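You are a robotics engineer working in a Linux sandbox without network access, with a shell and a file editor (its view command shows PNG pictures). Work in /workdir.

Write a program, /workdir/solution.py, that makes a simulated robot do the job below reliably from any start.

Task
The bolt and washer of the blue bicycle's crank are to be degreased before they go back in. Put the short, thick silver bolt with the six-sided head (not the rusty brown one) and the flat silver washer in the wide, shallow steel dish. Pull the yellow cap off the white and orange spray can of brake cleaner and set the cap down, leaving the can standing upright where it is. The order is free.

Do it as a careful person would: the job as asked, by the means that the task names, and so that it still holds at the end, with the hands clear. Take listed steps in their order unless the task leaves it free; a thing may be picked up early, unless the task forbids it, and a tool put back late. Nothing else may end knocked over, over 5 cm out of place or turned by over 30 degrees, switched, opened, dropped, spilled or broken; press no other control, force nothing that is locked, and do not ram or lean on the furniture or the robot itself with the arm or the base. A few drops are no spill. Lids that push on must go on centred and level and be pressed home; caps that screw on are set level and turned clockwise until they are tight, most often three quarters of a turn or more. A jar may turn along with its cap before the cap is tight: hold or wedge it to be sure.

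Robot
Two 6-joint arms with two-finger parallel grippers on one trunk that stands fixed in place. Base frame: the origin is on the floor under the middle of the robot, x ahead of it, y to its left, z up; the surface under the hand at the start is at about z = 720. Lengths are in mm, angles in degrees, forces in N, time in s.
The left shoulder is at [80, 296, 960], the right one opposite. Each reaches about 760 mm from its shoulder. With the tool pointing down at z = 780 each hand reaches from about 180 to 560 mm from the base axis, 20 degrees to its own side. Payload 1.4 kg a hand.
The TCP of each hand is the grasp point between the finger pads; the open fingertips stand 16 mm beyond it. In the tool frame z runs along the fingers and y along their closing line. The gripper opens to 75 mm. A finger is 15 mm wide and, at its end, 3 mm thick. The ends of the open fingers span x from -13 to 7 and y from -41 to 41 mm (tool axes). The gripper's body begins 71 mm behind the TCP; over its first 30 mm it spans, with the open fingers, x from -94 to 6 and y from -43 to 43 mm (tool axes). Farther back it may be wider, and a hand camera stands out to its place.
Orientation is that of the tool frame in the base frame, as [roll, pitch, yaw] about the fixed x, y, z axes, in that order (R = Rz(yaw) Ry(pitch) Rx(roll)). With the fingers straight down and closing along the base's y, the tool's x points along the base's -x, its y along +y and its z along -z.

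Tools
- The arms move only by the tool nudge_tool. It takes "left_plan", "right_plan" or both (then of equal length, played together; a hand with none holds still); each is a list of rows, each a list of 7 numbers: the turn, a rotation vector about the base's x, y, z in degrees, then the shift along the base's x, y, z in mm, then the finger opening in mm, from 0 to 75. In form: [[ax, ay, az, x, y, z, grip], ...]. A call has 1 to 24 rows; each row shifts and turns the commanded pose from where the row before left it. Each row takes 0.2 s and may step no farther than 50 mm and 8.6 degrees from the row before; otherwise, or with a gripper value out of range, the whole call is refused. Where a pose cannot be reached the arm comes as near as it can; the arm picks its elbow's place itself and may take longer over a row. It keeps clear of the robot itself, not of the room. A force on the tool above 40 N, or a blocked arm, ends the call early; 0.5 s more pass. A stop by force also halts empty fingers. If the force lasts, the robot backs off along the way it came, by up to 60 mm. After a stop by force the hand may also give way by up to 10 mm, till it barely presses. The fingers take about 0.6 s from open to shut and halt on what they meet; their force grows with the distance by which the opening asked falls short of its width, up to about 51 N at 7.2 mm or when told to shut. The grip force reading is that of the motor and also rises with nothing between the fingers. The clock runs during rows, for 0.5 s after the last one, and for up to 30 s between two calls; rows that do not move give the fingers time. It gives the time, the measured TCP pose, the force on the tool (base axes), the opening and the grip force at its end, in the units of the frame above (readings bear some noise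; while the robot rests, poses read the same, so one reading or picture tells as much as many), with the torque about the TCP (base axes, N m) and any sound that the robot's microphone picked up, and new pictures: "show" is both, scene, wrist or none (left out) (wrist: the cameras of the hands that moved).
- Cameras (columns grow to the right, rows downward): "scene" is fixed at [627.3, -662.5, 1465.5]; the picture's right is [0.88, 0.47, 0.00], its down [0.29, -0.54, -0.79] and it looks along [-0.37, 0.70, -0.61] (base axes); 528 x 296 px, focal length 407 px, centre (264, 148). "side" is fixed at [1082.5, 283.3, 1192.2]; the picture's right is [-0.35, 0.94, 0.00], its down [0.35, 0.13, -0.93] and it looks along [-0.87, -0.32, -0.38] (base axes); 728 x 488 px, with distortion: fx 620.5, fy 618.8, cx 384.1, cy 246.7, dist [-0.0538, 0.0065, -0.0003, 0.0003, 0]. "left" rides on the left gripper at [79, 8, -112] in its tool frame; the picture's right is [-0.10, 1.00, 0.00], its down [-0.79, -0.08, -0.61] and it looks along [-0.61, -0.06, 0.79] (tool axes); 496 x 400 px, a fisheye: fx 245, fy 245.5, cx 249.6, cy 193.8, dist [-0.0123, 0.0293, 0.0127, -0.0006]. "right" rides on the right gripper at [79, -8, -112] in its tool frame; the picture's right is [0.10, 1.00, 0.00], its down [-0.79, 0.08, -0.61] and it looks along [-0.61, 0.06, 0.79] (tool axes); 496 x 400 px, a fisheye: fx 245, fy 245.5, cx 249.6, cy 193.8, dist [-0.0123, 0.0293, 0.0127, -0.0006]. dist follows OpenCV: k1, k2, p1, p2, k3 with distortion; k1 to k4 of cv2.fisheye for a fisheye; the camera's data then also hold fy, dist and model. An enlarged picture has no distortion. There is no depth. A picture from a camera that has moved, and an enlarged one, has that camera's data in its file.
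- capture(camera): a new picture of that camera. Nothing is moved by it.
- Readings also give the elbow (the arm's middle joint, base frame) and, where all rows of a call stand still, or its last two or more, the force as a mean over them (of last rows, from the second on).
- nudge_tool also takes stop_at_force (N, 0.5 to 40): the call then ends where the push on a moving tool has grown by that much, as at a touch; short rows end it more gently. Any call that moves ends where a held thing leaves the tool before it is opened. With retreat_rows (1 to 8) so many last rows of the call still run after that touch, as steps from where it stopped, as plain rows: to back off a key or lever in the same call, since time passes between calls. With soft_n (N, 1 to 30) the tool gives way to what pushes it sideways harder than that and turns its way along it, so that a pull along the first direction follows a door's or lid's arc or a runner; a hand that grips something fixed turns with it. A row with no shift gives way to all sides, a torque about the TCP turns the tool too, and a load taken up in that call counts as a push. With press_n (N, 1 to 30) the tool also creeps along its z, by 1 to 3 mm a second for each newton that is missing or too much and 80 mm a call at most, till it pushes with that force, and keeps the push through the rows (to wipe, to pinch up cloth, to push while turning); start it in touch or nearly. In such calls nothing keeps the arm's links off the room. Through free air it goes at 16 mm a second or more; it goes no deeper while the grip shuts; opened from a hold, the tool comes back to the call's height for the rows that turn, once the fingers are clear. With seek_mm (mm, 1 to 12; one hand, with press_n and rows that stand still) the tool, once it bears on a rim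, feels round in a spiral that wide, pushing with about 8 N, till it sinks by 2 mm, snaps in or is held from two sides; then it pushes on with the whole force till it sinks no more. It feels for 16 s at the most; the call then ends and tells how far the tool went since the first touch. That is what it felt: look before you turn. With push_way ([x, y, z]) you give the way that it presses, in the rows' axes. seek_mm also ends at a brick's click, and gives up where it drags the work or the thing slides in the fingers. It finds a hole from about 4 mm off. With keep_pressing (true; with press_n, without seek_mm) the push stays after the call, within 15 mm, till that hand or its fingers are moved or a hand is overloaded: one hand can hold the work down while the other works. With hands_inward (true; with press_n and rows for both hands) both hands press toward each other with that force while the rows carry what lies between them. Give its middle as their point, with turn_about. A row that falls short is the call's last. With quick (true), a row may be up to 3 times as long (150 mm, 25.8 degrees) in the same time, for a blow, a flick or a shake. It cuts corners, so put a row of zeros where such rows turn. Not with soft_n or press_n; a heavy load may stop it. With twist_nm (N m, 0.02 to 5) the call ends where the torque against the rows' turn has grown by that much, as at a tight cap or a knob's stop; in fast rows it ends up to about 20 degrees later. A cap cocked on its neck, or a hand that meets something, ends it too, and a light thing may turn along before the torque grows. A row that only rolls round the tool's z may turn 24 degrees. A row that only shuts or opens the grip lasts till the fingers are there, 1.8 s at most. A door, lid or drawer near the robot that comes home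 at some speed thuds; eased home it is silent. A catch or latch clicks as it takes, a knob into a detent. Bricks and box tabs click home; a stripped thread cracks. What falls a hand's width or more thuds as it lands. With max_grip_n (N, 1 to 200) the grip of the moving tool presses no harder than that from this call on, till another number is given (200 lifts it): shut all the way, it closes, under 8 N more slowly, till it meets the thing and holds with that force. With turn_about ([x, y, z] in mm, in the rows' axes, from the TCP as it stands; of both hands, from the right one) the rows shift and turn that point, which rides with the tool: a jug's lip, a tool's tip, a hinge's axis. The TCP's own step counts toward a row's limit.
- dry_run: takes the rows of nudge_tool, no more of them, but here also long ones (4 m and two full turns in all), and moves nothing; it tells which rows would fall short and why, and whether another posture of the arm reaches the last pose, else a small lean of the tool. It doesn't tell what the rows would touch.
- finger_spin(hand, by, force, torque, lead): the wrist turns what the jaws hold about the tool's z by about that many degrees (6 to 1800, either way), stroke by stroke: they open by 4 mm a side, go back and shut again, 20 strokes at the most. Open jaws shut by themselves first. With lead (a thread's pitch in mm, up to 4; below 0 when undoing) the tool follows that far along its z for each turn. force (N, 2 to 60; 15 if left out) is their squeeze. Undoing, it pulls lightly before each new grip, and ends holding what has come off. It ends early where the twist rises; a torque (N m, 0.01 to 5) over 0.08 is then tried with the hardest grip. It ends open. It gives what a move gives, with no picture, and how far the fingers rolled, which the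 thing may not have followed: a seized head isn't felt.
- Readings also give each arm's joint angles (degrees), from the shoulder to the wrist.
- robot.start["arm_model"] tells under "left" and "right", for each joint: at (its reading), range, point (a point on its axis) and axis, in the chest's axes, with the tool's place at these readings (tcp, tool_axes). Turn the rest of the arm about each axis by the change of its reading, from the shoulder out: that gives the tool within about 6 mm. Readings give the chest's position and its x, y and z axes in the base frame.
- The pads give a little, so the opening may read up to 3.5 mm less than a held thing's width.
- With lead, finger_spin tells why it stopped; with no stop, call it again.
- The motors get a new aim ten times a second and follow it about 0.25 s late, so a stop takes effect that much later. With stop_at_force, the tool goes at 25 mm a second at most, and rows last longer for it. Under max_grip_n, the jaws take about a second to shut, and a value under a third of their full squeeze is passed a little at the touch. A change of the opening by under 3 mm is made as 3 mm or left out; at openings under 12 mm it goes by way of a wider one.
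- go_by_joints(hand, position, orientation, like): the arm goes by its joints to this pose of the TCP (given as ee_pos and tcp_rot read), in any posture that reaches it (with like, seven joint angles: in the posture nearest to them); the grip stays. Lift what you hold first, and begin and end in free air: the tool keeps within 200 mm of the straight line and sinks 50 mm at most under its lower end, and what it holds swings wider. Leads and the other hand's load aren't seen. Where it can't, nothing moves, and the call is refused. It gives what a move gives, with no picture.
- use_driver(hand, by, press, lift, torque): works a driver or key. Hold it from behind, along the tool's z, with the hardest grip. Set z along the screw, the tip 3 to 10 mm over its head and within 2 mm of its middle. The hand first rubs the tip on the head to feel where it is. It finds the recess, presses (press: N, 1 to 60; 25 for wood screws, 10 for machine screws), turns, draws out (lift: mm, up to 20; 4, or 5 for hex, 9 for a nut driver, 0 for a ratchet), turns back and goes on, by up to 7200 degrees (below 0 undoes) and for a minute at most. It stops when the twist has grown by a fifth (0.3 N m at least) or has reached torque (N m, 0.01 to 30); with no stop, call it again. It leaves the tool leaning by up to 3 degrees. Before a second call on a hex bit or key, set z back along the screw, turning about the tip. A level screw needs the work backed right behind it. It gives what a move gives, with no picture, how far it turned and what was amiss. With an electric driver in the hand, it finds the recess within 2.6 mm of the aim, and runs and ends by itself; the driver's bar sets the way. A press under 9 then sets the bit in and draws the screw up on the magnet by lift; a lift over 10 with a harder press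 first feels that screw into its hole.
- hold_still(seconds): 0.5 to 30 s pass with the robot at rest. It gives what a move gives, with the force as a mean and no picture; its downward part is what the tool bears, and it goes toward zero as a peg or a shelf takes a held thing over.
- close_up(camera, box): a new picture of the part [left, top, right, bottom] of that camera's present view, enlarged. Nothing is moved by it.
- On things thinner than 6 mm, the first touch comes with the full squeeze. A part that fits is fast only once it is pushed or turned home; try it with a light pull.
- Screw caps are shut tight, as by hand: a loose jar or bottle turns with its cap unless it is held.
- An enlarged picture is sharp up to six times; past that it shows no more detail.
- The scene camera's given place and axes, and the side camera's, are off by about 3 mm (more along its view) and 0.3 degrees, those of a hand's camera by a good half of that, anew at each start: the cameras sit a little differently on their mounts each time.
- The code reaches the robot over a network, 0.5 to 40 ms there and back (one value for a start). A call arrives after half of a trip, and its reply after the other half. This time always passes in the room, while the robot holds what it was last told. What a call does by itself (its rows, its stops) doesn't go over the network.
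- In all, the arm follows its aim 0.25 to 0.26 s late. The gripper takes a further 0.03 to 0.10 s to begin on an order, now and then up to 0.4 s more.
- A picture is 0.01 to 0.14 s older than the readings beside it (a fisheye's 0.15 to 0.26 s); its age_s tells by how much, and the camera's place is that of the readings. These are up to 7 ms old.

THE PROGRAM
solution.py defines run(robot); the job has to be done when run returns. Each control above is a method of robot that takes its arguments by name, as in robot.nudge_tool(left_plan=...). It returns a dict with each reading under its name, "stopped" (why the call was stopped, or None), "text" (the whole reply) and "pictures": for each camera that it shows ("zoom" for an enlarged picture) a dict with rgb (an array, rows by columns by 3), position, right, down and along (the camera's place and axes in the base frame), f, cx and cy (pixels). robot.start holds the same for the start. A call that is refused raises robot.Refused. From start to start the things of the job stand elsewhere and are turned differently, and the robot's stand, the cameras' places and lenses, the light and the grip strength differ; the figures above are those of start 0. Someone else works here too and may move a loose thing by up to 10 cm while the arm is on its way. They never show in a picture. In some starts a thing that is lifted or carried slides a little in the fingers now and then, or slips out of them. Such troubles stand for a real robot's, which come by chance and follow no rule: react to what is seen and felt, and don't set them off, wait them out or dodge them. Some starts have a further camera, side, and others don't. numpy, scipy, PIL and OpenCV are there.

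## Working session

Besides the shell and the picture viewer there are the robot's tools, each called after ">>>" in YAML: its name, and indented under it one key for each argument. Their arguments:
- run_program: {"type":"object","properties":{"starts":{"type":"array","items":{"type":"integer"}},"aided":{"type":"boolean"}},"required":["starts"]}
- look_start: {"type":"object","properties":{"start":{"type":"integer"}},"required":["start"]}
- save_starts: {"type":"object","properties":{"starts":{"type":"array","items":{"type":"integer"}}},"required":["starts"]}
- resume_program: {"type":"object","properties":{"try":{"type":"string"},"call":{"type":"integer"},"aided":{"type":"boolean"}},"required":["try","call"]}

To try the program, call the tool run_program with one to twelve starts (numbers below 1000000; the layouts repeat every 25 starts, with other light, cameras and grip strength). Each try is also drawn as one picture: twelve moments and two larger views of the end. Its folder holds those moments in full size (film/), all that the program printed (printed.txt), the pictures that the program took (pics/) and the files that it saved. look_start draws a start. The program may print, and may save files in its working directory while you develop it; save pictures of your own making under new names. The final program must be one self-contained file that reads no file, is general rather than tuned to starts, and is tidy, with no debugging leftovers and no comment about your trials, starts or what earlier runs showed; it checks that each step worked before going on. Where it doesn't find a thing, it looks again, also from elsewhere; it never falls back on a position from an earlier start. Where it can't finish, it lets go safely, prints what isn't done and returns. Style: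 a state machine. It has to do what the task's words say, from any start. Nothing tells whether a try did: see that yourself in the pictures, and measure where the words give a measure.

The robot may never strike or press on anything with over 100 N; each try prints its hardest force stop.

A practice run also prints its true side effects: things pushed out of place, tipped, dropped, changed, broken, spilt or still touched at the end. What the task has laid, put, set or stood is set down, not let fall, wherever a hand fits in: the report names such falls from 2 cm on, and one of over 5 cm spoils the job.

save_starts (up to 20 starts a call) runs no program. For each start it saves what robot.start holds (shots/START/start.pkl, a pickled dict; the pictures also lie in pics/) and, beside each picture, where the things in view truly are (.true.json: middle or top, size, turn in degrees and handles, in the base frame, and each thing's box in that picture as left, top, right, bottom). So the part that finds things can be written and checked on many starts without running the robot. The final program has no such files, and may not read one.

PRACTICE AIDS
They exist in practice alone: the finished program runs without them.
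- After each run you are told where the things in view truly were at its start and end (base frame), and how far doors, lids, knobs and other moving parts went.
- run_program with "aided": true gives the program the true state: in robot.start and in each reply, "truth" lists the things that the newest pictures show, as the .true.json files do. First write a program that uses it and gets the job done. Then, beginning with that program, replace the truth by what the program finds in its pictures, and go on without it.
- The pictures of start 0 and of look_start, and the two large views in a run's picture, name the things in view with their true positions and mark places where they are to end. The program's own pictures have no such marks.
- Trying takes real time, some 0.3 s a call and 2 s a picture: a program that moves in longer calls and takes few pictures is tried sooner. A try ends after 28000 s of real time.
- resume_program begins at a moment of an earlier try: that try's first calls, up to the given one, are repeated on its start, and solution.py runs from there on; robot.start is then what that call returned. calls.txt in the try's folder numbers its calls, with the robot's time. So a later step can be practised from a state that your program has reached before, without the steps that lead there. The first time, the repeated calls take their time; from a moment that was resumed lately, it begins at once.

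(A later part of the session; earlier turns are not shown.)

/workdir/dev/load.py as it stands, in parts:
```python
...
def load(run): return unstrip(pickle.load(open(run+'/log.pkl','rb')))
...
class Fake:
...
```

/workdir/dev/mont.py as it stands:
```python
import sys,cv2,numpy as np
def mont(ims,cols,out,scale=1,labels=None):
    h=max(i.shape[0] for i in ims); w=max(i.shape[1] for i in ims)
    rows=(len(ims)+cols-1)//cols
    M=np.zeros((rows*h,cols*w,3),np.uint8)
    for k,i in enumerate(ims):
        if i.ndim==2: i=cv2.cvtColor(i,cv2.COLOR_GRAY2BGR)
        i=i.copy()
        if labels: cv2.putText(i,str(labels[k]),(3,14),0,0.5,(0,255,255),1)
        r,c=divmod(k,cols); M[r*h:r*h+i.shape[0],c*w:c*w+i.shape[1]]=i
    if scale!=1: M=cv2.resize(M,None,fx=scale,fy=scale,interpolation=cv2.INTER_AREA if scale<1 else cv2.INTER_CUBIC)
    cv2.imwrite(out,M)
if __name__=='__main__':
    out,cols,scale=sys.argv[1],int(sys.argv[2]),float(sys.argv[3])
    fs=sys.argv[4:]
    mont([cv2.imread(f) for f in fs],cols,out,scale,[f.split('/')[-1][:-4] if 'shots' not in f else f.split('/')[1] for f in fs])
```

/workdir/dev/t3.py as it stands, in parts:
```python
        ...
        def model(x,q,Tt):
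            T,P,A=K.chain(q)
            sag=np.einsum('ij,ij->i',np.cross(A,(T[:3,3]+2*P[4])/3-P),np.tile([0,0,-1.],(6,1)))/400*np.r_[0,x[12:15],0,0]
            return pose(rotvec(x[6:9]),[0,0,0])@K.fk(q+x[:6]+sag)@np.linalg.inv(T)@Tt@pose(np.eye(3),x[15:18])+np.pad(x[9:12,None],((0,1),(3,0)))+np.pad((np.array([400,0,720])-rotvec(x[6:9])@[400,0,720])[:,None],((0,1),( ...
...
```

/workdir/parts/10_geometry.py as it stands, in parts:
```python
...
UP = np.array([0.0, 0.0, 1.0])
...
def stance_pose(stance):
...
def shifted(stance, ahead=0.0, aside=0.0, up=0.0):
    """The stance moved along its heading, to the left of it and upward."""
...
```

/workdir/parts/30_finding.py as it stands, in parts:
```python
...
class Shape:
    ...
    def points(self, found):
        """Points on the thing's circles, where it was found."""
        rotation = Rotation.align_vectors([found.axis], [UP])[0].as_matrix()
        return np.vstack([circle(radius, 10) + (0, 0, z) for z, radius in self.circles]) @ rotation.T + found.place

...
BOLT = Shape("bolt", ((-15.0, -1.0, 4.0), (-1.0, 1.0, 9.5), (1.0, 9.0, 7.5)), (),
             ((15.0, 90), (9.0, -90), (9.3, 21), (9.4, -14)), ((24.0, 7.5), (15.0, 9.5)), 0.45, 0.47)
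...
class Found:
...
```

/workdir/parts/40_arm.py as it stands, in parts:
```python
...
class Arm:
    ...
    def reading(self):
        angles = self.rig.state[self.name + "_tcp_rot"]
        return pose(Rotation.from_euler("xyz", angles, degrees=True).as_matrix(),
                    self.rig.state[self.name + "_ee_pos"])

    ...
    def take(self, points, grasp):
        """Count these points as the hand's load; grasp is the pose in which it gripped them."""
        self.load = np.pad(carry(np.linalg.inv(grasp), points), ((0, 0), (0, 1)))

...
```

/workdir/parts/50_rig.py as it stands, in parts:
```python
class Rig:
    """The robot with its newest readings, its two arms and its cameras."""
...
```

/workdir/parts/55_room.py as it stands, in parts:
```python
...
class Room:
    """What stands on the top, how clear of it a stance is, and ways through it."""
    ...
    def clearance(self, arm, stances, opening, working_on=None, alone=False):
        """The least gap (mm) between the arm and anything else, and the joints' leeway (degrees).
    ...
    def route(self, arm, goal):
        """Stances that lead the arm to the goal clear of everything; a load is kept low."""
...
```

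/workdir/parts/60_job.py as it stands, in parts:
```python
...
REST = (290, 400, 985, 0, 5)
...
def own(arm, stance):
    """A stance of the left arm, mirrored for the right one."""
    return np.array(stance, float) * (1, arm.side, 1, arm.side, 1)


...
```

```bash
cd /workdir && cat dev/harness.py dev/show.py dev/load.py dev/build.sh dev/edit.py; for s in 0 3 7 12; do echo "=== $s"; ls runs/014_start$s; grep -v "^nudge\|^creep" runs/014_start$s/trace.txt | tail -32 | cut -c1-220; done
```

```text
# ---- development harness
import pickle, time, traceback
np.set_printoptions(suppress=True, linewidth=220, precision=2)
LOG = {"looks": []}
TRACE = []
CALLS = [0, 0.0]
def trace(*a):
    TRACE.append("[%d %.0f] " % (CALLS[0], CALLS[1]) + " ".join("%.2f" % x if isinstance(x, float) else str(x) for x in a))
Found.__repr__ = lambda f: "<%s%s fit %.2f>" % (f.place.round(1), "" if f.axis[2] > .99 else f.axis.round(2), f.fit)
def keep(tag, **what):
    LOG["looks"].append(dict(tag=tag, call=CALLS[0], **what))
def strip(o):
    if isinstance(o, View): return ("View", dict(o.__dict__))
    if isinstance(o, Found): return dict(o.__dict__)
    if isinstance(o, dict): return {k: strip(v) for k, v in o.items()}
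    if isinstance(o, (list, tuple)): return [strip(v) for v in o]
    return o
class Spy:
    def __init__(self, robot):
        self._r = robot; self.start = robot.start; self.Refused = robot.Refused
    def __getattr__(self, name):
        f = getattr(self._r, name)
        def call(**k):
            r = f(**k); CALLS[0] += 1
            if "time" in r: CALLS[1] = r["time"]
            if name == "nudge_tool":
                for s in ("left", "right"):
                    if s + "_plan" in k:
                        extra = [l for l in r["text"].splitlines() if any(w in l for w in ("sound", "hear", "short", "left the"))]
                        trace("   nudge", s, len(k[s + "_plan"]), np.array(r[s + "_ee_pos"]), "F", np.array(r[s + "_ft_force"]), "w", r[s + "_gripper_width"], "g", r[s + "_grasp_force"], r["stopped"] or "", *extra)
            if r.get("truth"): LOG.setdefault("truth", []).append((CALLS[0], r["truth"]))
            return r
        return call
MAIN = run
def run(robot):
    t0 = time.time()
    try:
        MAIN(Spy(robot))
    except Exception:
        print(traceback.format_exc()[-1500:])
    finally:
        open("trace.txt", "w").write("\n".join(TRACE) + "\n")
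        pickle.dump(strip(LOG), open("log.pkl", "wb"))
        print("calls %d, robot time %.0f, real %.0f, cpu %.0f" % (CALLS[0], CALLS[1], time.time() - t0, time.process_time()))
# usage: show.py run tag [tag..]  -> v/show.png : logged views with the found outline
exec(open('dev/load.py').read())
SH={'washer':WASHER,'bolt':BOLT,'can':CAN,'dish':DISH}
def draw(im,v,shape,f,col):
    R=Rotation.align_vectors([f['axis']],[UP])[0].as_matrix()
    L=shape.edges((v.place-f['place'])@R)@R.T+f['place']
    for p in v.project(L.mean(1))[::2]:
        if abs(p).max()<3000: cv2.circle(im,p.round().astype(int).tolist(),0,col,-1)
if __name__=='__main__':
    ims=[]
    for run in sys.argv[1].split(','):
      D=load(run)
      for l in D['looks']:
        if l['tag'] in sys.argv[2:]:
            for v in l['views']:
                im=v.rgb[...,::-1].copy()
                if l.get('found'): draw(im,v,globals().get(l.get('name','can').upper()),l['found'],(0,255,0))
                for k,f in l.get('things',{}).items(): draw(im,v,globals()[k.upper()],f,(0,255,0))
                cv2.putText(im,'%s %d'%(l['tag'],l['call']),(4,14),0,.5,(0,255,255)); ims.append(im)
    mont(ims,min(len(ims),3 if len(ims)<10 else 4),'v/show.png')
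import glob,pickle,json,time,sys
def trace(*a): pass
for f in sorted(glob.glob('/workdir/parts/*.py')): exec(compile(open(f).read(),f,'exec'))
exec(open('/workdir/dev/mont.py').read().split("if __name__")[0])
np.set_printoptions(suppress=True,linewidth=200,precision=2)
def unstrip(o):
    if isinstance(o,tuple) and len(o)==2 and isinstance(o[0],str) and o[0]=='View':
        v=View.__new__(View); v.__dict__.update(o[1]); return v
    if isinstance(o,dict): return {k:unstrip(v) for k,v in o.items()}
    if isinstance(o,list): return [unstrip(v) for v in o]
    return o
def load(run): return unstrip(pickle.load(open(run+'/log.pkl','rb')))
def truth(n):
    th={}
    for f in glob.glob(f'/workdir/shots/{n%25}/pics/*.true.json'):
        for t in json.load(open(f))['things']: th[t['name']]=np.array(t['centre'])
    return th
class Fake:
    def __init__(s,n): s.start=pickle.load(open(f'/workdir/shots/{n}/start.pkl','rb'))
#!/bin/bash
# dev/build.sh [final] [extra.py]
cd /workdir
if [ "$1" = final ]; then cat parts/*.py | grep -v '#DBG$' > solution.py
else cat parts/*.py dev/harness.py $1 > solution.py; fi
python3 -m py_compile solution.py && wc -l solution.py
def edit(p,*pairs):
    s=open('/workdir/parts/'+p).read()
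    for a,b in pairs:
        assert s.count(a)>=1,(p,a); s=s.replace(a,b)
    open('/workdir/parts/'+p,'w').write(s)
def cut(p,a,b):
    s=open('/workdir/parts/'+p).read(); i=s.index(a); return s[i:s.index(b,i)]
=== 0
calls.txt
film
film.png
log.pkl
pics
printed.txt
solution.py
trace.txt
[147 116] creep left [ -0.87  -0.61 -18.4 ] [0.31 0.23 0.15]
[148 117]    nudge left 3 [430.6 -76.1 783.6] F [0.1 1.7 1.9] w 37.80 g 0.20 
[148 117] creep left [ -1.89   0.13 -14.54] [0.52 0.44 0.15]
[149 118]    nudge left 2 [429.7 -75.9 778.9] F [ 0.2 -0.3  1.1] w 37.80 g 0.00 
[149 118] creep left [-1.03 -0.14 -9.84] [0.51 0.44 0.25]
[150 119]    nudge left 2 [428.8 -75.6 775.1] F [0.8 0.  1.6] w 37.80 g 0.00 
[150 119] creep left [-0.16 -0.49 -6.04] [0.52 0.44 0.25]
[151 120]    nudge left 2 [428.5 -75.8 772.7] F [0.4 0.2 1.6] w 37.80 g 0.10 
[151 120] creep left [ 0.12 -0.31 -3.63] [0.45 0.37 0.25]
[152 121]    nudge left 2 [428.9 -76.5 770.3] F [-0.5  0.4  0.9] w 37.80 g 0.00 
[152 121] creep left [-0.3   0.36 -1.24] [0.52 0.44 0.25]
[153 122]    nudge left 2 [428.4 -76.3 769.2] F [ 1.3 -0.4  1.8] w 37.80 g 0.10 
[153 122] creep left [ 0.19  0.14 -0.14] [0.52 0.44 0.25]
[154 122] locate left True [427.38 -77.18 768.47] [0.28 0.33 0.09] [-0.01  0.03  0.03]
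[155 122] spot bolt <[430.2 -80.4 735. ] fit 0.66> 1
[155 122] creep left [ -0.14  -0.24 -14.22] [0.53 0.41 0.22]
[156 123]    nudge left 2 [427.5 -75.9 763.1] F [-0.7  1.4  1.4] w 37.80 g 0.10 
[156 123] creep left [ 0.7  -0.71 -8.09] [0.32 0.19 0.21]
[157 124]    nudge left 2 [426.7 -75.6 757.8] F [-2.4  4.   1.5] w 37.80 g 0.00 
[157 124] creep left [ 1.45 -1.07 -2.75] [ 0.11 -0.02  0.21]
[158 125]    nudge left 2 [426.2 -75.2 754.1] F [-4.8  5.5  0.5] w 37.80 g 0.10 
[158 125] creep left [ 1.92 -1.52  0.97] [-0.03 -0.16  0.21]
[158 125] down [-1.92  1.52 -0.97 -0.21 -0.13]
[159 126]    nudge left 3 [427.  -75.5 754.5] F [-3.5  5.5  1.1] w 12.90 g 51.30 
[160 128]    nudge left 6 [426.3 -73.1 778.6] F [-2.4  3.  -1.6] w 12.90 g 51.70 
[160 128] STATE carry
[161 128] locate left True [424.22 -74.53 775.82] [-1.04 -0.36 -1.79] [ 0.04  0.06 -0.03]
[162 128] track can <[444.7 106.  808. ] fit 0.72> 0.72
[162 128] track dish <[475. 264. 762.] fit 0.60> 0.61
[162 128] destination [487.88 264.29 767.25  -5.33  25.  ]
[162 128] TROUBLE the left hand has no clear way
[162 128] STATE recover
=== 3
calls.txt
film
film.png
log.pkl
pics
printed.txt
solution.py
trace.txt
[133 107] locate left True [410.26 220.03 805.32] [ 0.42  0.87 -0.19] [0.07 0.13 0.14]
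[134 107] track can <[484.8  60.8 808. ] fit 0.76> 1.65
[134 107] track dish <[435. 223. 762.] fit 0.55> 1.20
[135 107] check washer True <[414.9 218.4 734. ] fit 0.94> [412.07 218.01 734.88]
[135 107] STATE choose
[135 107] STATE plan_pick
[135 107] option left 309.38 [ 483.85 -169.76  752.91  -47.95   45.  ]
[135 107] option right 311.31 [ 483.68 -176.12  754.11   16.3    30.  ]
[135 107] STATE approach_part
[135 107] route left 18 0 [[410.0, 220.0, 805.0, -12.0, 9.0], [290.0, 400.0, 985.0, 0.0, 5.0]]
[136 111]    nudge left 13 [295.2 395.3 983.5] F [ 0.1 -0.4 -1.2] w 37.90 g 0.00 
[137 112]    nudge right 3 [ 287.5 -399.9  985. ] F [-3.3  0.5 -1.1] w 37.90 g 0.00 
[137 112] route right 18 0 [[287.0, -399.0, 985.0, -0.0, 5.0], [484.0, -176.0, 945.0, 16.0, 30.0]]
[138 115]    nudge right 14 [ 481.7 -179.1  946.4] F [-3.2 -1.8 -1.2] w 37.90 g 0.10 
[139 115] locate right True [ 480.35 -180.72  945.39] [-0.67 -2.58 -1.27] [-0.2   0.14 -0.21]
[140 115] track can <[483.8  61.8 808. ] fit 0.74> 1.44
[140 115] track dish <[423. 219. 762.] fit 0.24> 0.74
[140 115] track elsewhere dish <[407. 171. 762.] fit 0.20> <[398. 178. 762.] fit 0.32> 0.51
[140 115] route right 18 0 [[480.0, -181.0, 945.0, 16.0, 29.0], [484.0, -176.0, 854.0, 16.0, 30.0]]
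[141 118]    nudge right 5 [ 484.3 -177.4  862.4] F [ 0.2 -1.   2.2] w 37.90 g 0.00 
[142 118] locate right True [ 483.36 -179.32  861.31] [ 0.73  0.   -0.35] [-0.02 -0.04 -0.06]
[143 118] track can <[483.8  61.8 808. ] fit 0.66> 1.71
[143 118] track dish <[429. 224. 762.] fit 0.44> 1.01
[144 118] spot bolt <[ 488.3 -175.3  735. ] fit 0.60> 1
[144 118] route right 18 0 [[483.0, -179.0, 861.0, 16.0, 30.0], [484.0, -177.0, 786.0, 16.0, 30.0]]
[145 120]    nudge right 5 [ 485.3 -174.7  792.8] F [ 1.5 -0.6  2.3] w 37.90 g 0.10 
[146 120] locate right True [ 485.53 -176.97  792.22] [ 1.19 -0.06  0.18] [ 0.03 -0.01 -0.02]
[147 120] track can <[483.8  62.8 808. ] fit 0.69> 1.79
[147 120] track dish <[428. 221. 762.] fit 0.45> 0.89
[148 120] spot bolt <[ 491.  -162.3  729.3][0.93 0.   0.36] fit 0.10> 1
[148 120] TROUBLE the bolt is not where it was
[148 120] STATE recover
=== 7
calls.txt
film
film.png
log.pkl
pics
printed.txt
solution.py
trace.txt
[188 150]    nudge right 3 [481.1 208.  759.9] F [0.2 1.5 0.3] w 12.80 g 51.40 
[189 151]    nudge right 3 [481.2 207.9 759.8] F [-0.5 -0.9 -0.2] w 37.70 g 0.00 
[190 153]    nudge right 8 [479.3 204.1 803.6] F [-0.2 -0.4 -2.5] w 37.70 g 0.00 
[190 153] STATE check_part
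[191 153] locate right True [474.92 212.12 807.99] [-1.29  1.16 -0.93] [-0.1   0.1   0.38]
[192 153] track can <[665.9 -11.7 808. ] fit 0.83> 1.00
[192 153] track dish <[474. 202. 762.] fit 0.66> 1.68
[193 153] check bolt True <[477.  218.8 742.3][-0.66 -0.66  0.36] fit 0.71> [485.06 223.28 747.42]
[193 153] STATE choose
[193 153] STATE plan_cap
[193 153] option left 208.74 [664.21  -4.91 820.   -76.    78.  ] [664.23 -18.39 873.87  76.    85.  ]
[193 153] option right 215.54 [664.21 -18.49 820.    76.    78.  ] [664.7   -4.91 873.87 -80.    85.  ]
[193 153] STATE approach_can
[194 155]    nudge right 3 [479.9 205.2 807.3] F [-1.6 -1.3 -0.9] w 74.80 g 0.00 
[194 155] route right 18 250 [[476.0, 213.0, 812.0, 50.0, 50.0], [571.0, -16.0, 915.0, 50.0, 50.0], [642.0, -106.0, 945.0, 76.0, 50.0]]
[195 160]    nudge right 19 [ 599.8 -116.1  906.6] F [ 4.9  2.  -0.6] w 74.80 g 0.10 
[196 160] locate right True [ 613.99 -108.66  949.02] [16.48  4.36 36.13] [ 1.19 -6.29  0.09]
[197 160] track can <[666.9 -12.7 808. ] fit 0.73> 1.84
[197 160] track dish <[475. 204. 762.] fit 0.60> 2.00
[198 162]    nudge left 3 [286.  393.6 984.5] F [ 0.2 -1.4 -1.7] w 75.00 g 0.00 
[198 162] route left 18 0 [[290.0, 399.0, 983.0, -0.0, 5.0], [649.0, 84.0, 945.0, -80.0, 50.0]]
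[199 167]    nudge left 23 [597.8  90.7 932.6] F [0.2 0.  0.5] w 75.00 g 0.00 
[200 167] locate left True [603.85  95.73 931.68] [ 0.85 -0.08  0.06] [0.3  0.32 0.24]
[201 167] track can <[666.9 -12.7 808. ] fit 0.75> 1.91
[201 167] track dish <[474. 205. 762.] fit 0.65> 0.82
[201 167] STATE hold_can
[201 167] route right 18 0 [[617.0, -108.0, 975.0, 76.0, 53.0], [649.0, -83.0, 820.0, 76.0, 78.0]]
[202 170]    nudge right 9 [627.8 -90.3 782.7] F [-14.2  -1.7   7.9] w 74.80 g 0.00 
[203 170] locate right False [648.   -84.34 831.27] [ 0.  0. -0.] [-0.  0. -0.]
[203 170] aim right False <[654.9  -5.7 814. ] fit 0.07> [-12.   7.   6.]
[203 170] TROUBLE the can is not where it was
[203 170] STATE recover
=== 12
calls.txt
film
film.png
log.pkl
pics
printed.txt
solution.py
trace.txt
[132 102] STATE check_part
[133 102] locate left True [419.33 252.45 803.36] [ 0.27  0.45 -0.01] [-0.03  0.01  0.09]
[134 102] track can <[614.7  23.1 808. ] fit 0.71> 1.64
[134 102] track dish <[441. 252. 762.] fit 0.66> 1.47
[135 102] check washer True <[426.5 251.6 734. ] fit 0.93> [422.49 251.2  733.28]
[135 102] STATE choose
[135 102] STATE plan_pick
[135 102] option left -inf [ 538.91 -293.96  753.   -141.19    0.  ]
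[135 102] option right 281.33 [ 533.43 -294.5   754.11    0.63   30.  ]
[135 102] STATE approach_part
[135 102] route left 18 0 [[419.0, 252.0, 803.0, -7.0, 9.0], [290.0, 400.0, 985.0, 0.0, 5.0]]
[136 106]    nudge left 13 [289.1 411.3 983.7] F [ 0.  -0.5 -1. ] w 37.90 g 0.00 
[137 107]    nudge right 3 [ 285.1 -399.1  985.7] F [-0.9  0.9 -1.1] w 38.10 g 0.00 
[137 107] route right 18 0 [[289.0, -401.0, 984.0, -0.0, 5.0], [533.0, -295.0, 945.0, 1.0, 30.0]]
[138 110]    nudge right 13 [ 528.9 -298.3  944.6] F [ 1.1 -1.9  0.3] w 38.10 g 0.00 
[139 110] locate right True [ 528.77 -301.63  943.44] [-2.98 -5.25 -2.91] [ 0.12  0.54 -0.15]
[140 110] track can <[612.7  23.1 808. ] fit 0.74> 2.00
[140 110] track dish <[439. 253. 762.] fit 0.68> 1.00
[140 110] route right 18 0 [[529.0, -302.0, 943.0, 1.0, 29.0], [533.0, -295.0, 854.0, 1.0, 30.0]]
[141 112]    nudge right 5 [ 535.6 -292.8  860.7] F [ 0.4 -0.2  2.1] w 38.10 g 0.10 
[142 112] locate right True [ 536.82 -295.97  860.47] [ 1.87 -0.23  0.78] [-0.08 -0.19 -0.32]
[143 112] track can <[612.7  23.1 808. ] fit 0.70> 1.74
[143 112] track dish <[439. 253. 762.] fit 0.68> 1.00
[144 112] spot bolt <[ 538.3 -294.5  735. ] fit 0.59> 1
[144 112] route right 18 0 [[537.0, -296.0, 860.0, 1.0, 31.0], [533.0, -295.0, 786.0, 1.0, 30.0]]
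[145 114]    nudge right 5 [ 536.3 -292.8  792.8] F [-1.1  0.   2.3] w 38.10 g 0.10 
[146 114] locate right True [ 537.68 -295.55  792.62] [ 0.24  0.3  -0.09] [-0.   -0.02  0.  ]
[147 114] track can <[611.7  24.1 808. ] fit 0.63> 1.56
[147 114] track dish <[439. 253. 762.] fit 0.69> 1.00
[148 114] spot bolt <[ 543.6 -290.5  735. ] fit 0.10> 1
[148 114] TROUBLE the bolt is not where it was
[148 114] STATE recover
```

```bash
cd /workdir && cat > /tmp/tr.py <<'E'
exec(open('dev/load.py').read())
for r in sys.argv[1].split(','):
    D=load(r); last={}
    print(r)
    for c,t in D['truth']:
        items=t if isinstance(t,list) else None
        if isinstance(t,dict):
            items=[x for v in t.values() for x in (v['things'] if isinstance(v,dict) and 'things' in v else v)]
        for x in items:
            p=np.array(x['centre'])
            if x['name'] not in last or np.linalg.norm(p-last[x['name']])>4:
                if x['name'] in last: print(c,x['name'],last[x['name']],'->',p, x.get('size'))
                last[x['name']]=p
E
python3 /tmp/tr.py runs/014_start3,runs/014_start12,runs/014_start0 2>&1 | tail -50; python3 dev/show.py runs/014_start7 aim; cp v/show.png v/aim7.png; grep -n "nudge right" runs/014_start7/trace.txt | tail -32 | cut -c1-200
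```

```text
138 pliers handle [ 677. -164.  725.] -> [ 668. -220.  726.] None
139 pliers handle [ 668. -220.  726.] -> [ 677. -164.  725.] None
139 pliers handle [ 677. -164.  725.] -> [ 668. -220.  726.] None
140 pliers handle [ 668. -220.  726.] -> [ 677. -164.  725.] None
140 pliers handle [ 677. -164.  725.] -> [ 668. -220.  726.] None
141 pliers handle [ 668. -220.  726.] -> [ 677. -164.  725.] None
141 pliers handle [ 677. -164.  725.] -> [ 668. -220.  726.] None
142 pliers handle [ 668. -220.  726.] -> [ 677. -164.  725.] None
142 pliers handle [ 677. -164.  725.] -> [ 668. -220.  726.] None
143 pliers handle [ 668. -220.  726.] -> [ 677. -164.  725.] None
143 pliers handle [ 677. -164.  725.] -> [ 668. -220.  726.] None
144 pliers handle [ 668. -220.  726.] -> [ 677. -164.  725.] None
144 pliers handle [ 677. -164.  725.] -> [ 668. -220.  726.] None
145 pliers handle [ 668. -220.  726.] -> [ 677. -164.  725.] None
145 pliers handle [ 677. -164.  725.] -> [ 668. -220.  726.] None
146 pliers handle [ 668. -220.  726.] -> [ 677. -164.  725.] None
146 pliers handle [ 677. -164.  725.] -> [ 668. -220.  726.] None
147 pliers handle [ 668. -220.  726.] -> [ 677. -164.  725.] None
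147 pliers handle [ 677. -164.  725.] -> [ 668. -220.  726.] None
148 pliers handle [ 668. -220.  726.] -> [ 677. -164.  725.] None
148 pliers handle [ 677. -164.  725.] -> [ 668. -220.  726.] None
149 pliers handle [ 668. -220.  726.] -> [ 677. -164.  725.] None
149 pliers handle [ 677. -164.  725.] -> [ 668. -220.  726.] None
150 pliers handle [ 668. -220.  726.] -> [ 677. -164.  725.] None
150 pliers handle [ 677. -164.  725.] -> [ 668. -220.  726.] None
151 pliers handle [ 668. -220.  726.] -> [ 677. -164.  725.] None
151 pliers handle [ 677. -164.  725.] -> [ 668. -220.  726.] None
152 pliers handle [ 668. -220.  726.] -> [ 677. -164.  725.] None
152 pliers handle [ 677. -164.  725.] -> [ 668. -220.  726.] None
153 pliers handle [ 668. -220.  726.] -> [ 677. -164.  725.] None
153 pliers handle [ 677. -164.  725.] -> [ 668. -220.  726.] None
154 pliers handle [ 668. -220.  726.] -> [ 677. -164.  725.] None
154 pliers handle [ 677. -164.  725.] -> [ 668. -220.  726.] None
155 pliers handle [ 668. -220.  726.] -> [ 677. -164.  725.] None
155 pliers handle [ 677. -164.  725.] -> [ 668. -220.  726.] None
156 pliers handle [ 668. -220.  726.] -> [ 677. -164.  725.] None
156 pliers handle [ 677. -164.  725.] -> [ 668. -220.  726.] None
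157 pliers handle [ 668. -220.  726.] -> [ 677. -164.  725.] None
157 pliers handle [ 677. -164.  725.] -> [ 668. -220.  726.] None
158 pliers handle [ 668. -220.  726.] -> [ 677. -164.  725.] None
158 pliers handle [ 677. -164.  725.] -> [ 668. -220.  726.] None
159 pliers handle [ 668. -220.  726.] -> [ 677. -164.  725.] None
159 pliers handle [ 677. -164.  725.] -> [ 668. -220.  726.] None
160 crank bolt [431. -80. 732.] -> [430. -79. 755.] [19.0, 19.0, 24.0]
160 pliers handle [ 668. -220.  726.] -> [ 677. -164.  725.] None
160 pliers handle [ 677. -164.  725.] -> [ 668. -220.  726.] None
161 pliers handle [ 668. -220.  726.] -> [ 677. -164.  725.] None
161 pliers handle [ 677. -164.  725.] -> [ 668. -220.  726.] None
162 pliers handle [ 668. -220.  726.] -> [ 677. -164.  725.] None
162 pliers handle [ 677. -164.  725.] -> [ 668. -220.  726.] None
175:[150 115]    nudge right 5 [ 557.4 -218.9  857.7] F [-0.4 -0.5  1.3] w 38.10 g 0.00 
181:[154 117]    nudge right 5 [ 557.5 -218.6  789.2] F [ 1.4 -0.7  1.3] w 38.10 g 0.10 
188:[158 119]    nudge right 3 [ 557.9 -218.2  781.4] F [ 1.2 -0.5  2.3] w 38.10 g 0.10 
190:[159 120]    nudge right 3 [ 556.3 -218.7  774.9] F [ 0.8 -0.8  1.9] w 38.10 g 0.10 
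192:[160 121]    nudge right 2 [ 555.6 -218.8  770.8] F [0.9 0.4 2. ] w 38.10 g 0.10 
194:[161 122]    nudge right 2 [ 555.3 -219.1  767.2] F [ 0.1 -0.6  1.3] w 38.10 g 0.00 
196:[162 123]    nudge right 2 [ 556.4 -218.8  765.4] F [-0.1 -0.3  2.4] w 38.10 g 0.00 
198:[163 124]    nudge right 2 [ 556.  -219.4  762.5] F [ 1.3 -0.7  1.5] w 38.10 g 0.10 
203:[166 125]    nudge right 2 [ 555.7 -219.6  758.1] F [-1.1 -0.2  2.2] w 38.10 g 0.10 
205:[167 126]    nudge right 2 [ 556.1 -219.3  753.9] F [-0.2  0.3  1.5] w 38.10 g 0.00 
207:[168 127]    nudge right 2 [ 554.9 -219.4  750.9] F [-2.5 -0.1  2.3] w 38.10 g 0.10 
209:[169 128]    nudge right 2 [ 555.  -219.5  748.7] F [-3.1  0.7  0.9] w 38.10 g 0.10 
212:[170 129]    nudge right 3 [ 556.6 -219.1  749. ] F [-4.7 -1.3  0.9] w 12.80 g 52.20 
213:[171 131]    nudge right 6 [ 552.4 -219.3  770.6] F [-0.3  0.  -2.3] w 12.80 g 51.60 
220:[174 137]    nudge right 22 [478.9 197.6 803.5] F [-4.7 -7.1  1.2] w 12.80 g 52.00 
226:[177 139]    nudge right 3 [479.8 201.7 797.3] F [-4.1 -5.8  1. ] w 12.80 g 52.30 
228:[178 140]    nudge right 3 [479.  203.6 787.3] F [-5.1 -7.1  1.3] w 12.80 g 52.30 
230:[179 141]    nudge right 3 [481.2 208.6 786.7] F [0.1 0.5 1.6] w 12.80 g 52.30 
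232:[180 142]    nudge right 3 [479.4 207.3 777.7] F [-2.  -2.3  1.1] w 12.80 g 51.70 
234:[181 143]    nudge right 3 [479.7 207.2 773.4] F [-0.1  0.3  2.4] w 12.80 g 51.70 
236:[182 144]    nudge right 2 [478.9 205.7 767.9] F [ 0.7 -0.5  0.7] w 12.80 g 52.00 
238:[183 145]    nudge right 2 [478.1 204.9 762.4] F [-1.2 -1.5  1.4] w 12.80 g 51.40 
240:[184 146]    nudge right 2 [478.5 205.3 759.3] F [-4.9 -4.8  1.8] w 12.80 g 52.30 
242:[185 147]    nudge right 2 [479.6 206.2 759.4] F [-5.4 -5.9  2.9] w 12.80 g 52.20 
244:[186 148]    nudge right 2 [480.7 206.6 758.9] F [-7.3 -9.   3.9] w 12.80 g 51.60 
246:[187 149]    nudge right 2 [480.5 208.3 758.9] F [-3.4 -3.   3. ] w 12.80 g 51.70 
249:[188 150]    nudge right 3 [481.1 208.  759.9] F [0.2 1.5 0.3] w 12.80 g 51.40 
250:[189 151]    nudge right 3 [481.2 207.9 759.8] F [-0.5 -0.9 -0.2] w 37.70 g 0.00 
251:[190 153]    nudge right 8 [479.3 204.1 803.6] F [-0.2 -0.4 -2.5] w 37.70 g 0.00 
262:[194 155]    nudge right 3 [479.9 205.2 807.3] F [-1.6 -1.3 -0.9] w 74.80 g 0.00 
264:[195 160]    nudge right 19 [ 599.8 -116.1  906.6] F [ 4.9  2.  -0.6] w 74.80 g 0.10 
276:[202 170]    nudge right 9 [627.8 -90.3 782.7] F [-14.2  -1.7   7.9] w 74.80 g 0.00 
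```

View /workdir/runs/014_start7/film.png

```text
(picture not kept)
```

```bash
cd /workdir && sed -n 190,210p runs/014_start7/calls.txt | cut -c1-400; ls runs/014_start7/pics | tail -12; python3 - <<'E'
import json,glob
for f in sorted(glob.glob('/workdir/runs/014_start7/pics/*right*.json'))[-4:]:
    d=json.load(open(f)); print(f,{k:d[k] for k in d if k in('position','along','age_s')})
E
python3 /tmp/tr.py runs/014_start3,runs/014_start12,runs/014_start0,runs/014_start7 2>&1 | grep -v "pliers\|spanner" | head -60
```

```text
190 153.1 s nudge_tool
191 153.1 s capture
192 153.4 s capture
193 153.5 s close_up
194 155.2 s nudge_tool
195 159.7 s nudge_tool
196 159.7 s capture
197 160.1 s capture
198 161.8 s nudge_tool
199 166.9 s nudge_tool
200 166.9 s capture
201 167.2 s capture
202 169.7 s nudge_tool
203 169.7 s capture
209_zoom.json
209_zoom.png
212_right.json
212_right.png
213_scene.json
213_scene.png
216_left.json
216_left.png
217_scene.json
217_scene.png
219_right.json
219_right.png
/workdir/runs/014_start7/pics/189_right.json {'position': [399.3, 87.0, 824.0], 'along': [0.5766, 0.8101, -0.1063], 'age_s': 0.213}
/workdir/runs/014_start7/pics/207_right.json {'position': [400.7, 92.6, 822.2], 'along': [0.5712, 0.8156, -0.093], 'age_s': 0.239}
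/workdir/runs/014_start7/pics/212_right.json {'position': [578.8, -251.3, 923.8], 'along': [0.1526, 0.9847, -0.0838], 'age_s': 0.219}
/workdir/runs/014_start7/pics/219_right.json {'position': [595.8, -216.3, 737.7], 'along': [0.2296, 0.9011, 0.368], 'age_s': 0.231}
runs/014_start3
24 crank dust cap [750. 100. 724.] -> [742.  34. 724.] [24.0, 23.0, 8.0]
25 crank dust cap [742.  34. 724.] -> [750. 100. 724.] [24.0, 23.0, 8.0]
25 crank dust cap [750. 100. 724.] -> [742.  34. 724.] [24.0, 23.0, 8.0]
26 crank dust cap [742.  34. 724.] -> [750. 100. 724.] [24.0, 23.0, 8.0]
26 crank dust cap [750. 100. 724.] -> [742.  34. 724.] [24.0, 23.0, 8.0]
27 crank dust cap [742.  34. 724.] -> [750. 100. 724.] [24.0, 23.0, 8.0]
111 22 mm washer [288.   2. 721.] -> [286.   4. 750.] [22.0, 19.0, 2.0]
114 22 mm washer [286.   4. 750.] -> [413. 215. 784.] [22.0, 19.0, 2.0]
114 crank dust cap [750. 100. 724.] -> [742.  34. 724.] [24.0, 23.0, 8.0]
115 crank dust cap [742.  34. 724.] -> [750. 100. 724.] [24.0, 23.0, 8.0]
115 crank dust cap [750. 100. 724.] -> [742.  34. 724.] [24.0, 23.0, 8.0]
116 crank dust cap [742.  34. 724.] -> [750. 100. 724.] [24.0, 23.0, 8.0]
116 crank dust cap [750. 100. 724.] -> [742.  34. 724.] [24.0, 23.0, 8.0]
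117 22 mm washer [413. 215. 784.] -> [412. 218. 777.] [22.0, 19.0, 2.0]
117 crank dust cap [742.  34. 724.] -> [750. 100. 724.] [24.0, 23.0, 8.0]
117 crank dust cap [750. 100. 724.] -> [742.  34. 724.] [24.0, 23.0, 8.0]
118 22 mm washer [412. 218. 777.] -> [415. 219. 769.] [22.0, 19.0, 2.0]
118 crank dust cap [742.  34. 724.] -> [750. 100. 724.] [24.0, 23.0, 8.0]
118 crank dust cap [750. 100. 724.] -> [742.  34. 724.] [24.0, 23.0, 8.0]
119 22 mm washer [415. 219. 769.] -> [417. 218. 761.] [22.0, 19.0, 2.0]
119 crank dust cap [742.  34. 724.] -> [750. 100. 724.] [24.0, 23.0, 8.0]
119 crank dust cap [750. 100. 724.] -> [742.  34. 724.] [24.0, 23.0, 8.0]
120 22 mm washer [417. 218. 761.] -> [418. 219. 754.] [22.0, 19.0, 2.0]
120 crank dust cap [742.  34. 724.] -> [750. 100. 724.] [24.0, 23.0, 8.0]
120 crank dust cap [750. 100. 724.] -> [742.  34. 724.] [24.0, 23.0, 8.0]
121 22 mm washer [418. 219. 754.] -> [416. 219. 748.] [22.0, 19.0, 2.0]
121 crank dust cap [742.  34. 724.] -> [750. 100. 724.] [24.0, 23.0, 8.0]
121 crank dust cap [750. 100. 724.] -> [742.  34. 724.] [24.0, 23.0, 8.0]
122 crank dust cap [742.  34. 724.] -> [750. 100. 724.] [24.0, 23.0, 8.0]
122 crank dust cap [750. 100. 724.] -> [742.  34. 724.] [24.0, 23.0, 8.0]
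123 22 mm washer [416. 219. 748.] -> [415. 220. 744.] [22.0, 19.0, 2.0]
123 crank dust cap [742.  34. 724.] -> [750. 100. 724.] [24.0, 23.0, 8.0]
123 crank dust cap [750. 100. 724.] -> [742.  34. 724.] [24.0, 23.0, 8.0]
124 crank dust cap [742.  34. 724.] -> [750. 100. 724.] [24.0, 23.0, 8.0]
124 crank dust cap [750. 100. 724.] -> [742.  34. 724.] [24.0, 23.0, 8.0]
125 22 mm washer [415. 220. 744.] -> [415. 220. 738.] [22.0, 19.0, 2.0]
125 crank dust cap [742.  34. 724.] -> [750. 100. 724.] [24.0, 23.0, 8.0]
125 crank dust cap [750. 100. 724.] -> [742.  34. 724.] [24.0, 23.0, 8.0]
126 crank dust cap [742.  34. 724.] -> [750. 100. 724.] [24.0, 23.0, 8.0]
126 crank dust cap [750. 100. 724.] -> [742.  34. 724.] [24.0, 23.0, 8.0]
127 crank dust cap [742.  34. 724.] -> [750. 100. 724.] [24.0, 23.0, 8.0]
127 crank dust cap [750. 100. 724.] -> [742.  34. 724.] [24.0, 23.0, 8.0]
128 crank dust cap [742.  34. 724.] -> [750. 100. 724.] [24.0, 23.0, 8.0]
128 crank dust cap [750. 100. 724.] -> [742.  34. 724.] [24.0, 23.0, 8.0]
129 crank dust cap [742.  34. 724.] -> [750. 100. 724.] [24.0, 23.0, 8.0]
129 crank dust cap [750. 100. 724.] -> [742.  34. 724.] [24.0, 23.0, 8.0]
130 crank dust cap [742.  34. 724.] -> [750. 100. 724.] [24.0, 23.0, 8.0]
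130 crank dust cap [750. 100. 724.] -> [742.  34. 724.] [24.0, 23.0, 8.0]
131 crank dust cap [742.  34. 724.] -> [750. 100. 724.] [24.0, 23.0, 8.0]
131 crank dust cap [750. 100. 724.] -> [742.  34. 724.] [24.0, 23.0, 8.0]
132 crank dust cap [742.  34. 724.] -> [750. 100. 724.] [24.0, 23.0, 8.0]
132 crank dust cap [750. 100. 724.] -> [742.  34. 724.] [24.0, 23.0, 8.0]
133 crank dust cap [742.  34. 724.] -> [750. 100. 724.] [24.0, 23.0, 8.0]
133 crank dust cap [750. 100. 724.] -> [742.  34. 724.] [24.0, 23.0, 8.0]
134 crank dust cap [742.  34. 724.] -> [750. 100. 724.] [24.0, 23.0, 8.0]
134 crank dust cap [750. 100. 724.] -> [742.  34. 724.] [24.0, 23.0, 8.0]
135 crank dust cap [742.  34. 724.] -> [750. 100. 724.] [24.0, 23.0, 8.0]
135 crank dust cap [750. 100. 724.] -> [742.  34. 724.] [24.0, 23.0, 8.0]
145 crank bolt [ 489. -175.  732.] -> [ 413. -233.  729.] [19.0, 19.0, 24.0]
```

```bash
cd /workdir && grep -h "option\|route\|seek\|destination" runs/014_start0/trace.txt | tail -16 | cut -c1-220; python3 /tmp/tr.py runs/014_start3,runs/014_start12,runs/014_start0,runs/014_start7 2>&1 | grep  "runs\|crank bolt\|dish\|can \|lid" | head -70; ls dev
```

```text
[81 37] seek washer <[325.6  12.8 721. ] fit 0.95> 34
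[81 37] seek bolt <[429.9 -78.5 735. ] fit 0.67> 34
[81 37] option left 329.73 [325.45  12.96 736.89 -47.24  10.  ]
[81 37] option right 224.56 [325.45  12.62 737.14  49.67  15.  ]
[81 37] route right 18 0 [[303.0, -298.0, 964.0, -0.0, 10.0], [290.0, -400.0, 985.0, -0.0, 5.0]]
[83 55] route left 18 0 [[302.0, 300.0, 967.0, 0.0, 10.0], [325.0, 13.0, 945.0, -47.0, 10.0]]
[86 58] route left 18 0 [[328.0, 13.0, 941.0, -46.0, 10.0], [325.0, 13.0, 837.0, -47.0, 10.0]]
[90 60] route left 18 0 [[327.0, 12.0, 841.0, -47.0, 10.0], [327.0, 11.0, 769.0, -47.0, 10.0]]
[114 80] destination [457.62 264.12 749.97  -4.96  10.  ]
[114 80] route left 18 250 [[322.0, 14.0, 761.0, -47.0, 9.0], [264.0, 101.0, 781.0, -56.0, 13.0], [369.0, 235.0, 794.0, -16.0, 16.0], [398.0, 269.0, 820.0, -5.0, 10.0], [458.0, 264.0, 795.0, -5.0, 10.0]]
[135 104] option left 327.04 [426.94 -75.47 754.25 -45.66  25.  ]
[135 104] option right 224.86 [428.13 -79.48 753.89  30.92  10.  ]
[135 104] route left 18 250 [[454.0, 266.0, 805.0, -5.0, 9.0], [399.0, 161.0, 919.0, -25.0, 12.0], [446.0, 35.0, 960.0, -38.0, 27.0], [427.0, -75.0, 945.0, -46.0, 25.0]]
[138 110] route left 18 0 [[429.0, -76.0, 948.0, -46.0, 25.0], [427.0, -75.0, 854.0, -46.0, 25.0]]
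[142 112] route left 18 0 [[429.0, -77.0, 855.0, -46.0, 25.0], [427.0, -77.0, 786.0, -46.0, 25.0]]
[162 128] destination [487.88 264.29 767.25  -5.33  25.  ]
runs/014_start3
145 crank bolt [ 489. -175.  732.] -> [ 413. -233.  729.] [19.0, 19.0, 24.0]
147 crank bolt [ 413. -233.  729.] -> [ 407. -239.  730.] [19.0, 19.0, 24.0]
runs/014_start12
145 crank bolt [ 536. -292.  732.] -> [ 506. -341.  728.] [19.0, 19.0, 24.0]
runs/014_start0
160 crank bolt [431. -80. 732.] -> [430. -79. 755.] [19.0, 19.0, 24.0]
runs/014_start7
171 crank bolt [ 559. -217.  732.] -> [ 557. -217.  754.] [19.0, 19.0, 24.0]
174 crank bolt [ 557. -217.  754.] -> [481. 210. 790.] [19.0, 19.0, 24.0]
177 crank bolt [481. 210. 790.] -> [483. 214. 784.] [19.0, 19.0, 24.0]
178 crank bolt [483. 214. 784.] -> [482. 216. 774.] [19.0, 19.0, 24.0]
179 crank bolt [482. 216. 774.] -> [484. 221. 774.] [19.0, 19.0, 24.0]
180 crank bolt [484. 221. 774.] -> [482. 221. 765.] [19.0, 19.0, 24.0]
182 crank bolt [482. 221. 765.] -> [481. 220. 756.] [19.0, 19.0, 24.0]
183 crank bolt [481. 220. 756.] -> [480. 218. 750.] [19.0, 19.0, 24.0]
186 crank bolt [480. 218. 750.] -> [482. 221. 747.] [19.0, 19.0, 24.0]
189 crank bolt [482. 221. 747.] -> [475. 217. 742.] [19.0, 19.0, 24.0]
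base.py
build.sh
e1.py
e2.py
e3.py
e4.py
e5.py
e6.py
edit.py
harness.py
load.py
mont.py
reg.py
show.py
t1.py
t10.py
t11.py
t12.py
t13.py
t14.py
t15.py
t16.py
t2.py
t3.py
t4.py
t5.py
t6.py
t7.py
t8.py
t9.py
```

```bash
cd /workdir && cat > dev/t17.py <<'E'
exec(open('dev/load.py').read())
def put(rig,arm,st,w):
    f=stance_pose(np.array(st,float))
    rig.state[arm.name+'_ee_pos']=f[:3,3]; rig.state[arm.name+'_tcp_rot']=Rotation.from_matrix(f[:3,:3]).as_euler('xyz',degrees=True); rig.state[arm.name+'_gripper_width']=w
    arm.aim=arm.modelled
def trace(*a): print(*a)
rig=Rig(Fake(0)); room=Room(rig)
room.things.update(can=Found(np.array([444.7,106,808]),UP,1),dish=Found(np.array([475,264,762.]),UP,1),washer=Found(np.array([455,264,734.]),UP,1))
put(rig,rig.right,own(rig.right,REST),75); put(rig,rig.left,(424.2,-74.5,775.8,-45.7,25),12.9)
a=rig.left
print(a.model.limits)
a.take(BOLT.points(Found(np.array([430.2,-80.4,735]),UP,1)),stance_pose(np.array([427.2,-77.4,754.25,-45.66,25])))
goal=shifted(np.array([487.88,264.29,767.25,-5.33,25.]),up=45)
print(room.clearance(a,np.array([a.stance,goal]),12.9))
for k in range(5):
    t=time.time()
    try: room.route(a,goal)
    except Trouble as e: print(e)
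    print(time.time()-t)
E
python3 dev/t17.py
```

```text
[[-148.  173.]
 [ -88.  118.]
 [   2.  175.]
 [ -88.   88.]
 [   2.  178.]
 [-118.  118.]]
(array([13.56, 50.  ]), array([36.15, 69.29]))
route left 18 250 [[424.0, -75.0, 776.0, -46.0, 25.0], [325.0, 63.0, 797.0, -56.0, 28.0], [355.0, 118.0, 822.0, -54.0, 55.0], [458.0, 246.0, 807.0, 6.0, 50.0], [488.0, 264.0, 812.0, -5.0, 25.0]]
2.683023691177368
route left 18 250 [[424.0, -75.0, 776.0, -46.0, 25.0], [298.0, 51.0, 796.0, -13.0, 19.0], [337.0, 193.0, 824.0, 15.0, 31.0], [488.0, 264.0, 812.0, -5.0, 25.0]]
3.775759220123291
the left hand has no clear way
14.563536882400513
the left hand has no clear way
15.334680318832397
the left hand has no clear way
14.929829597473145
```

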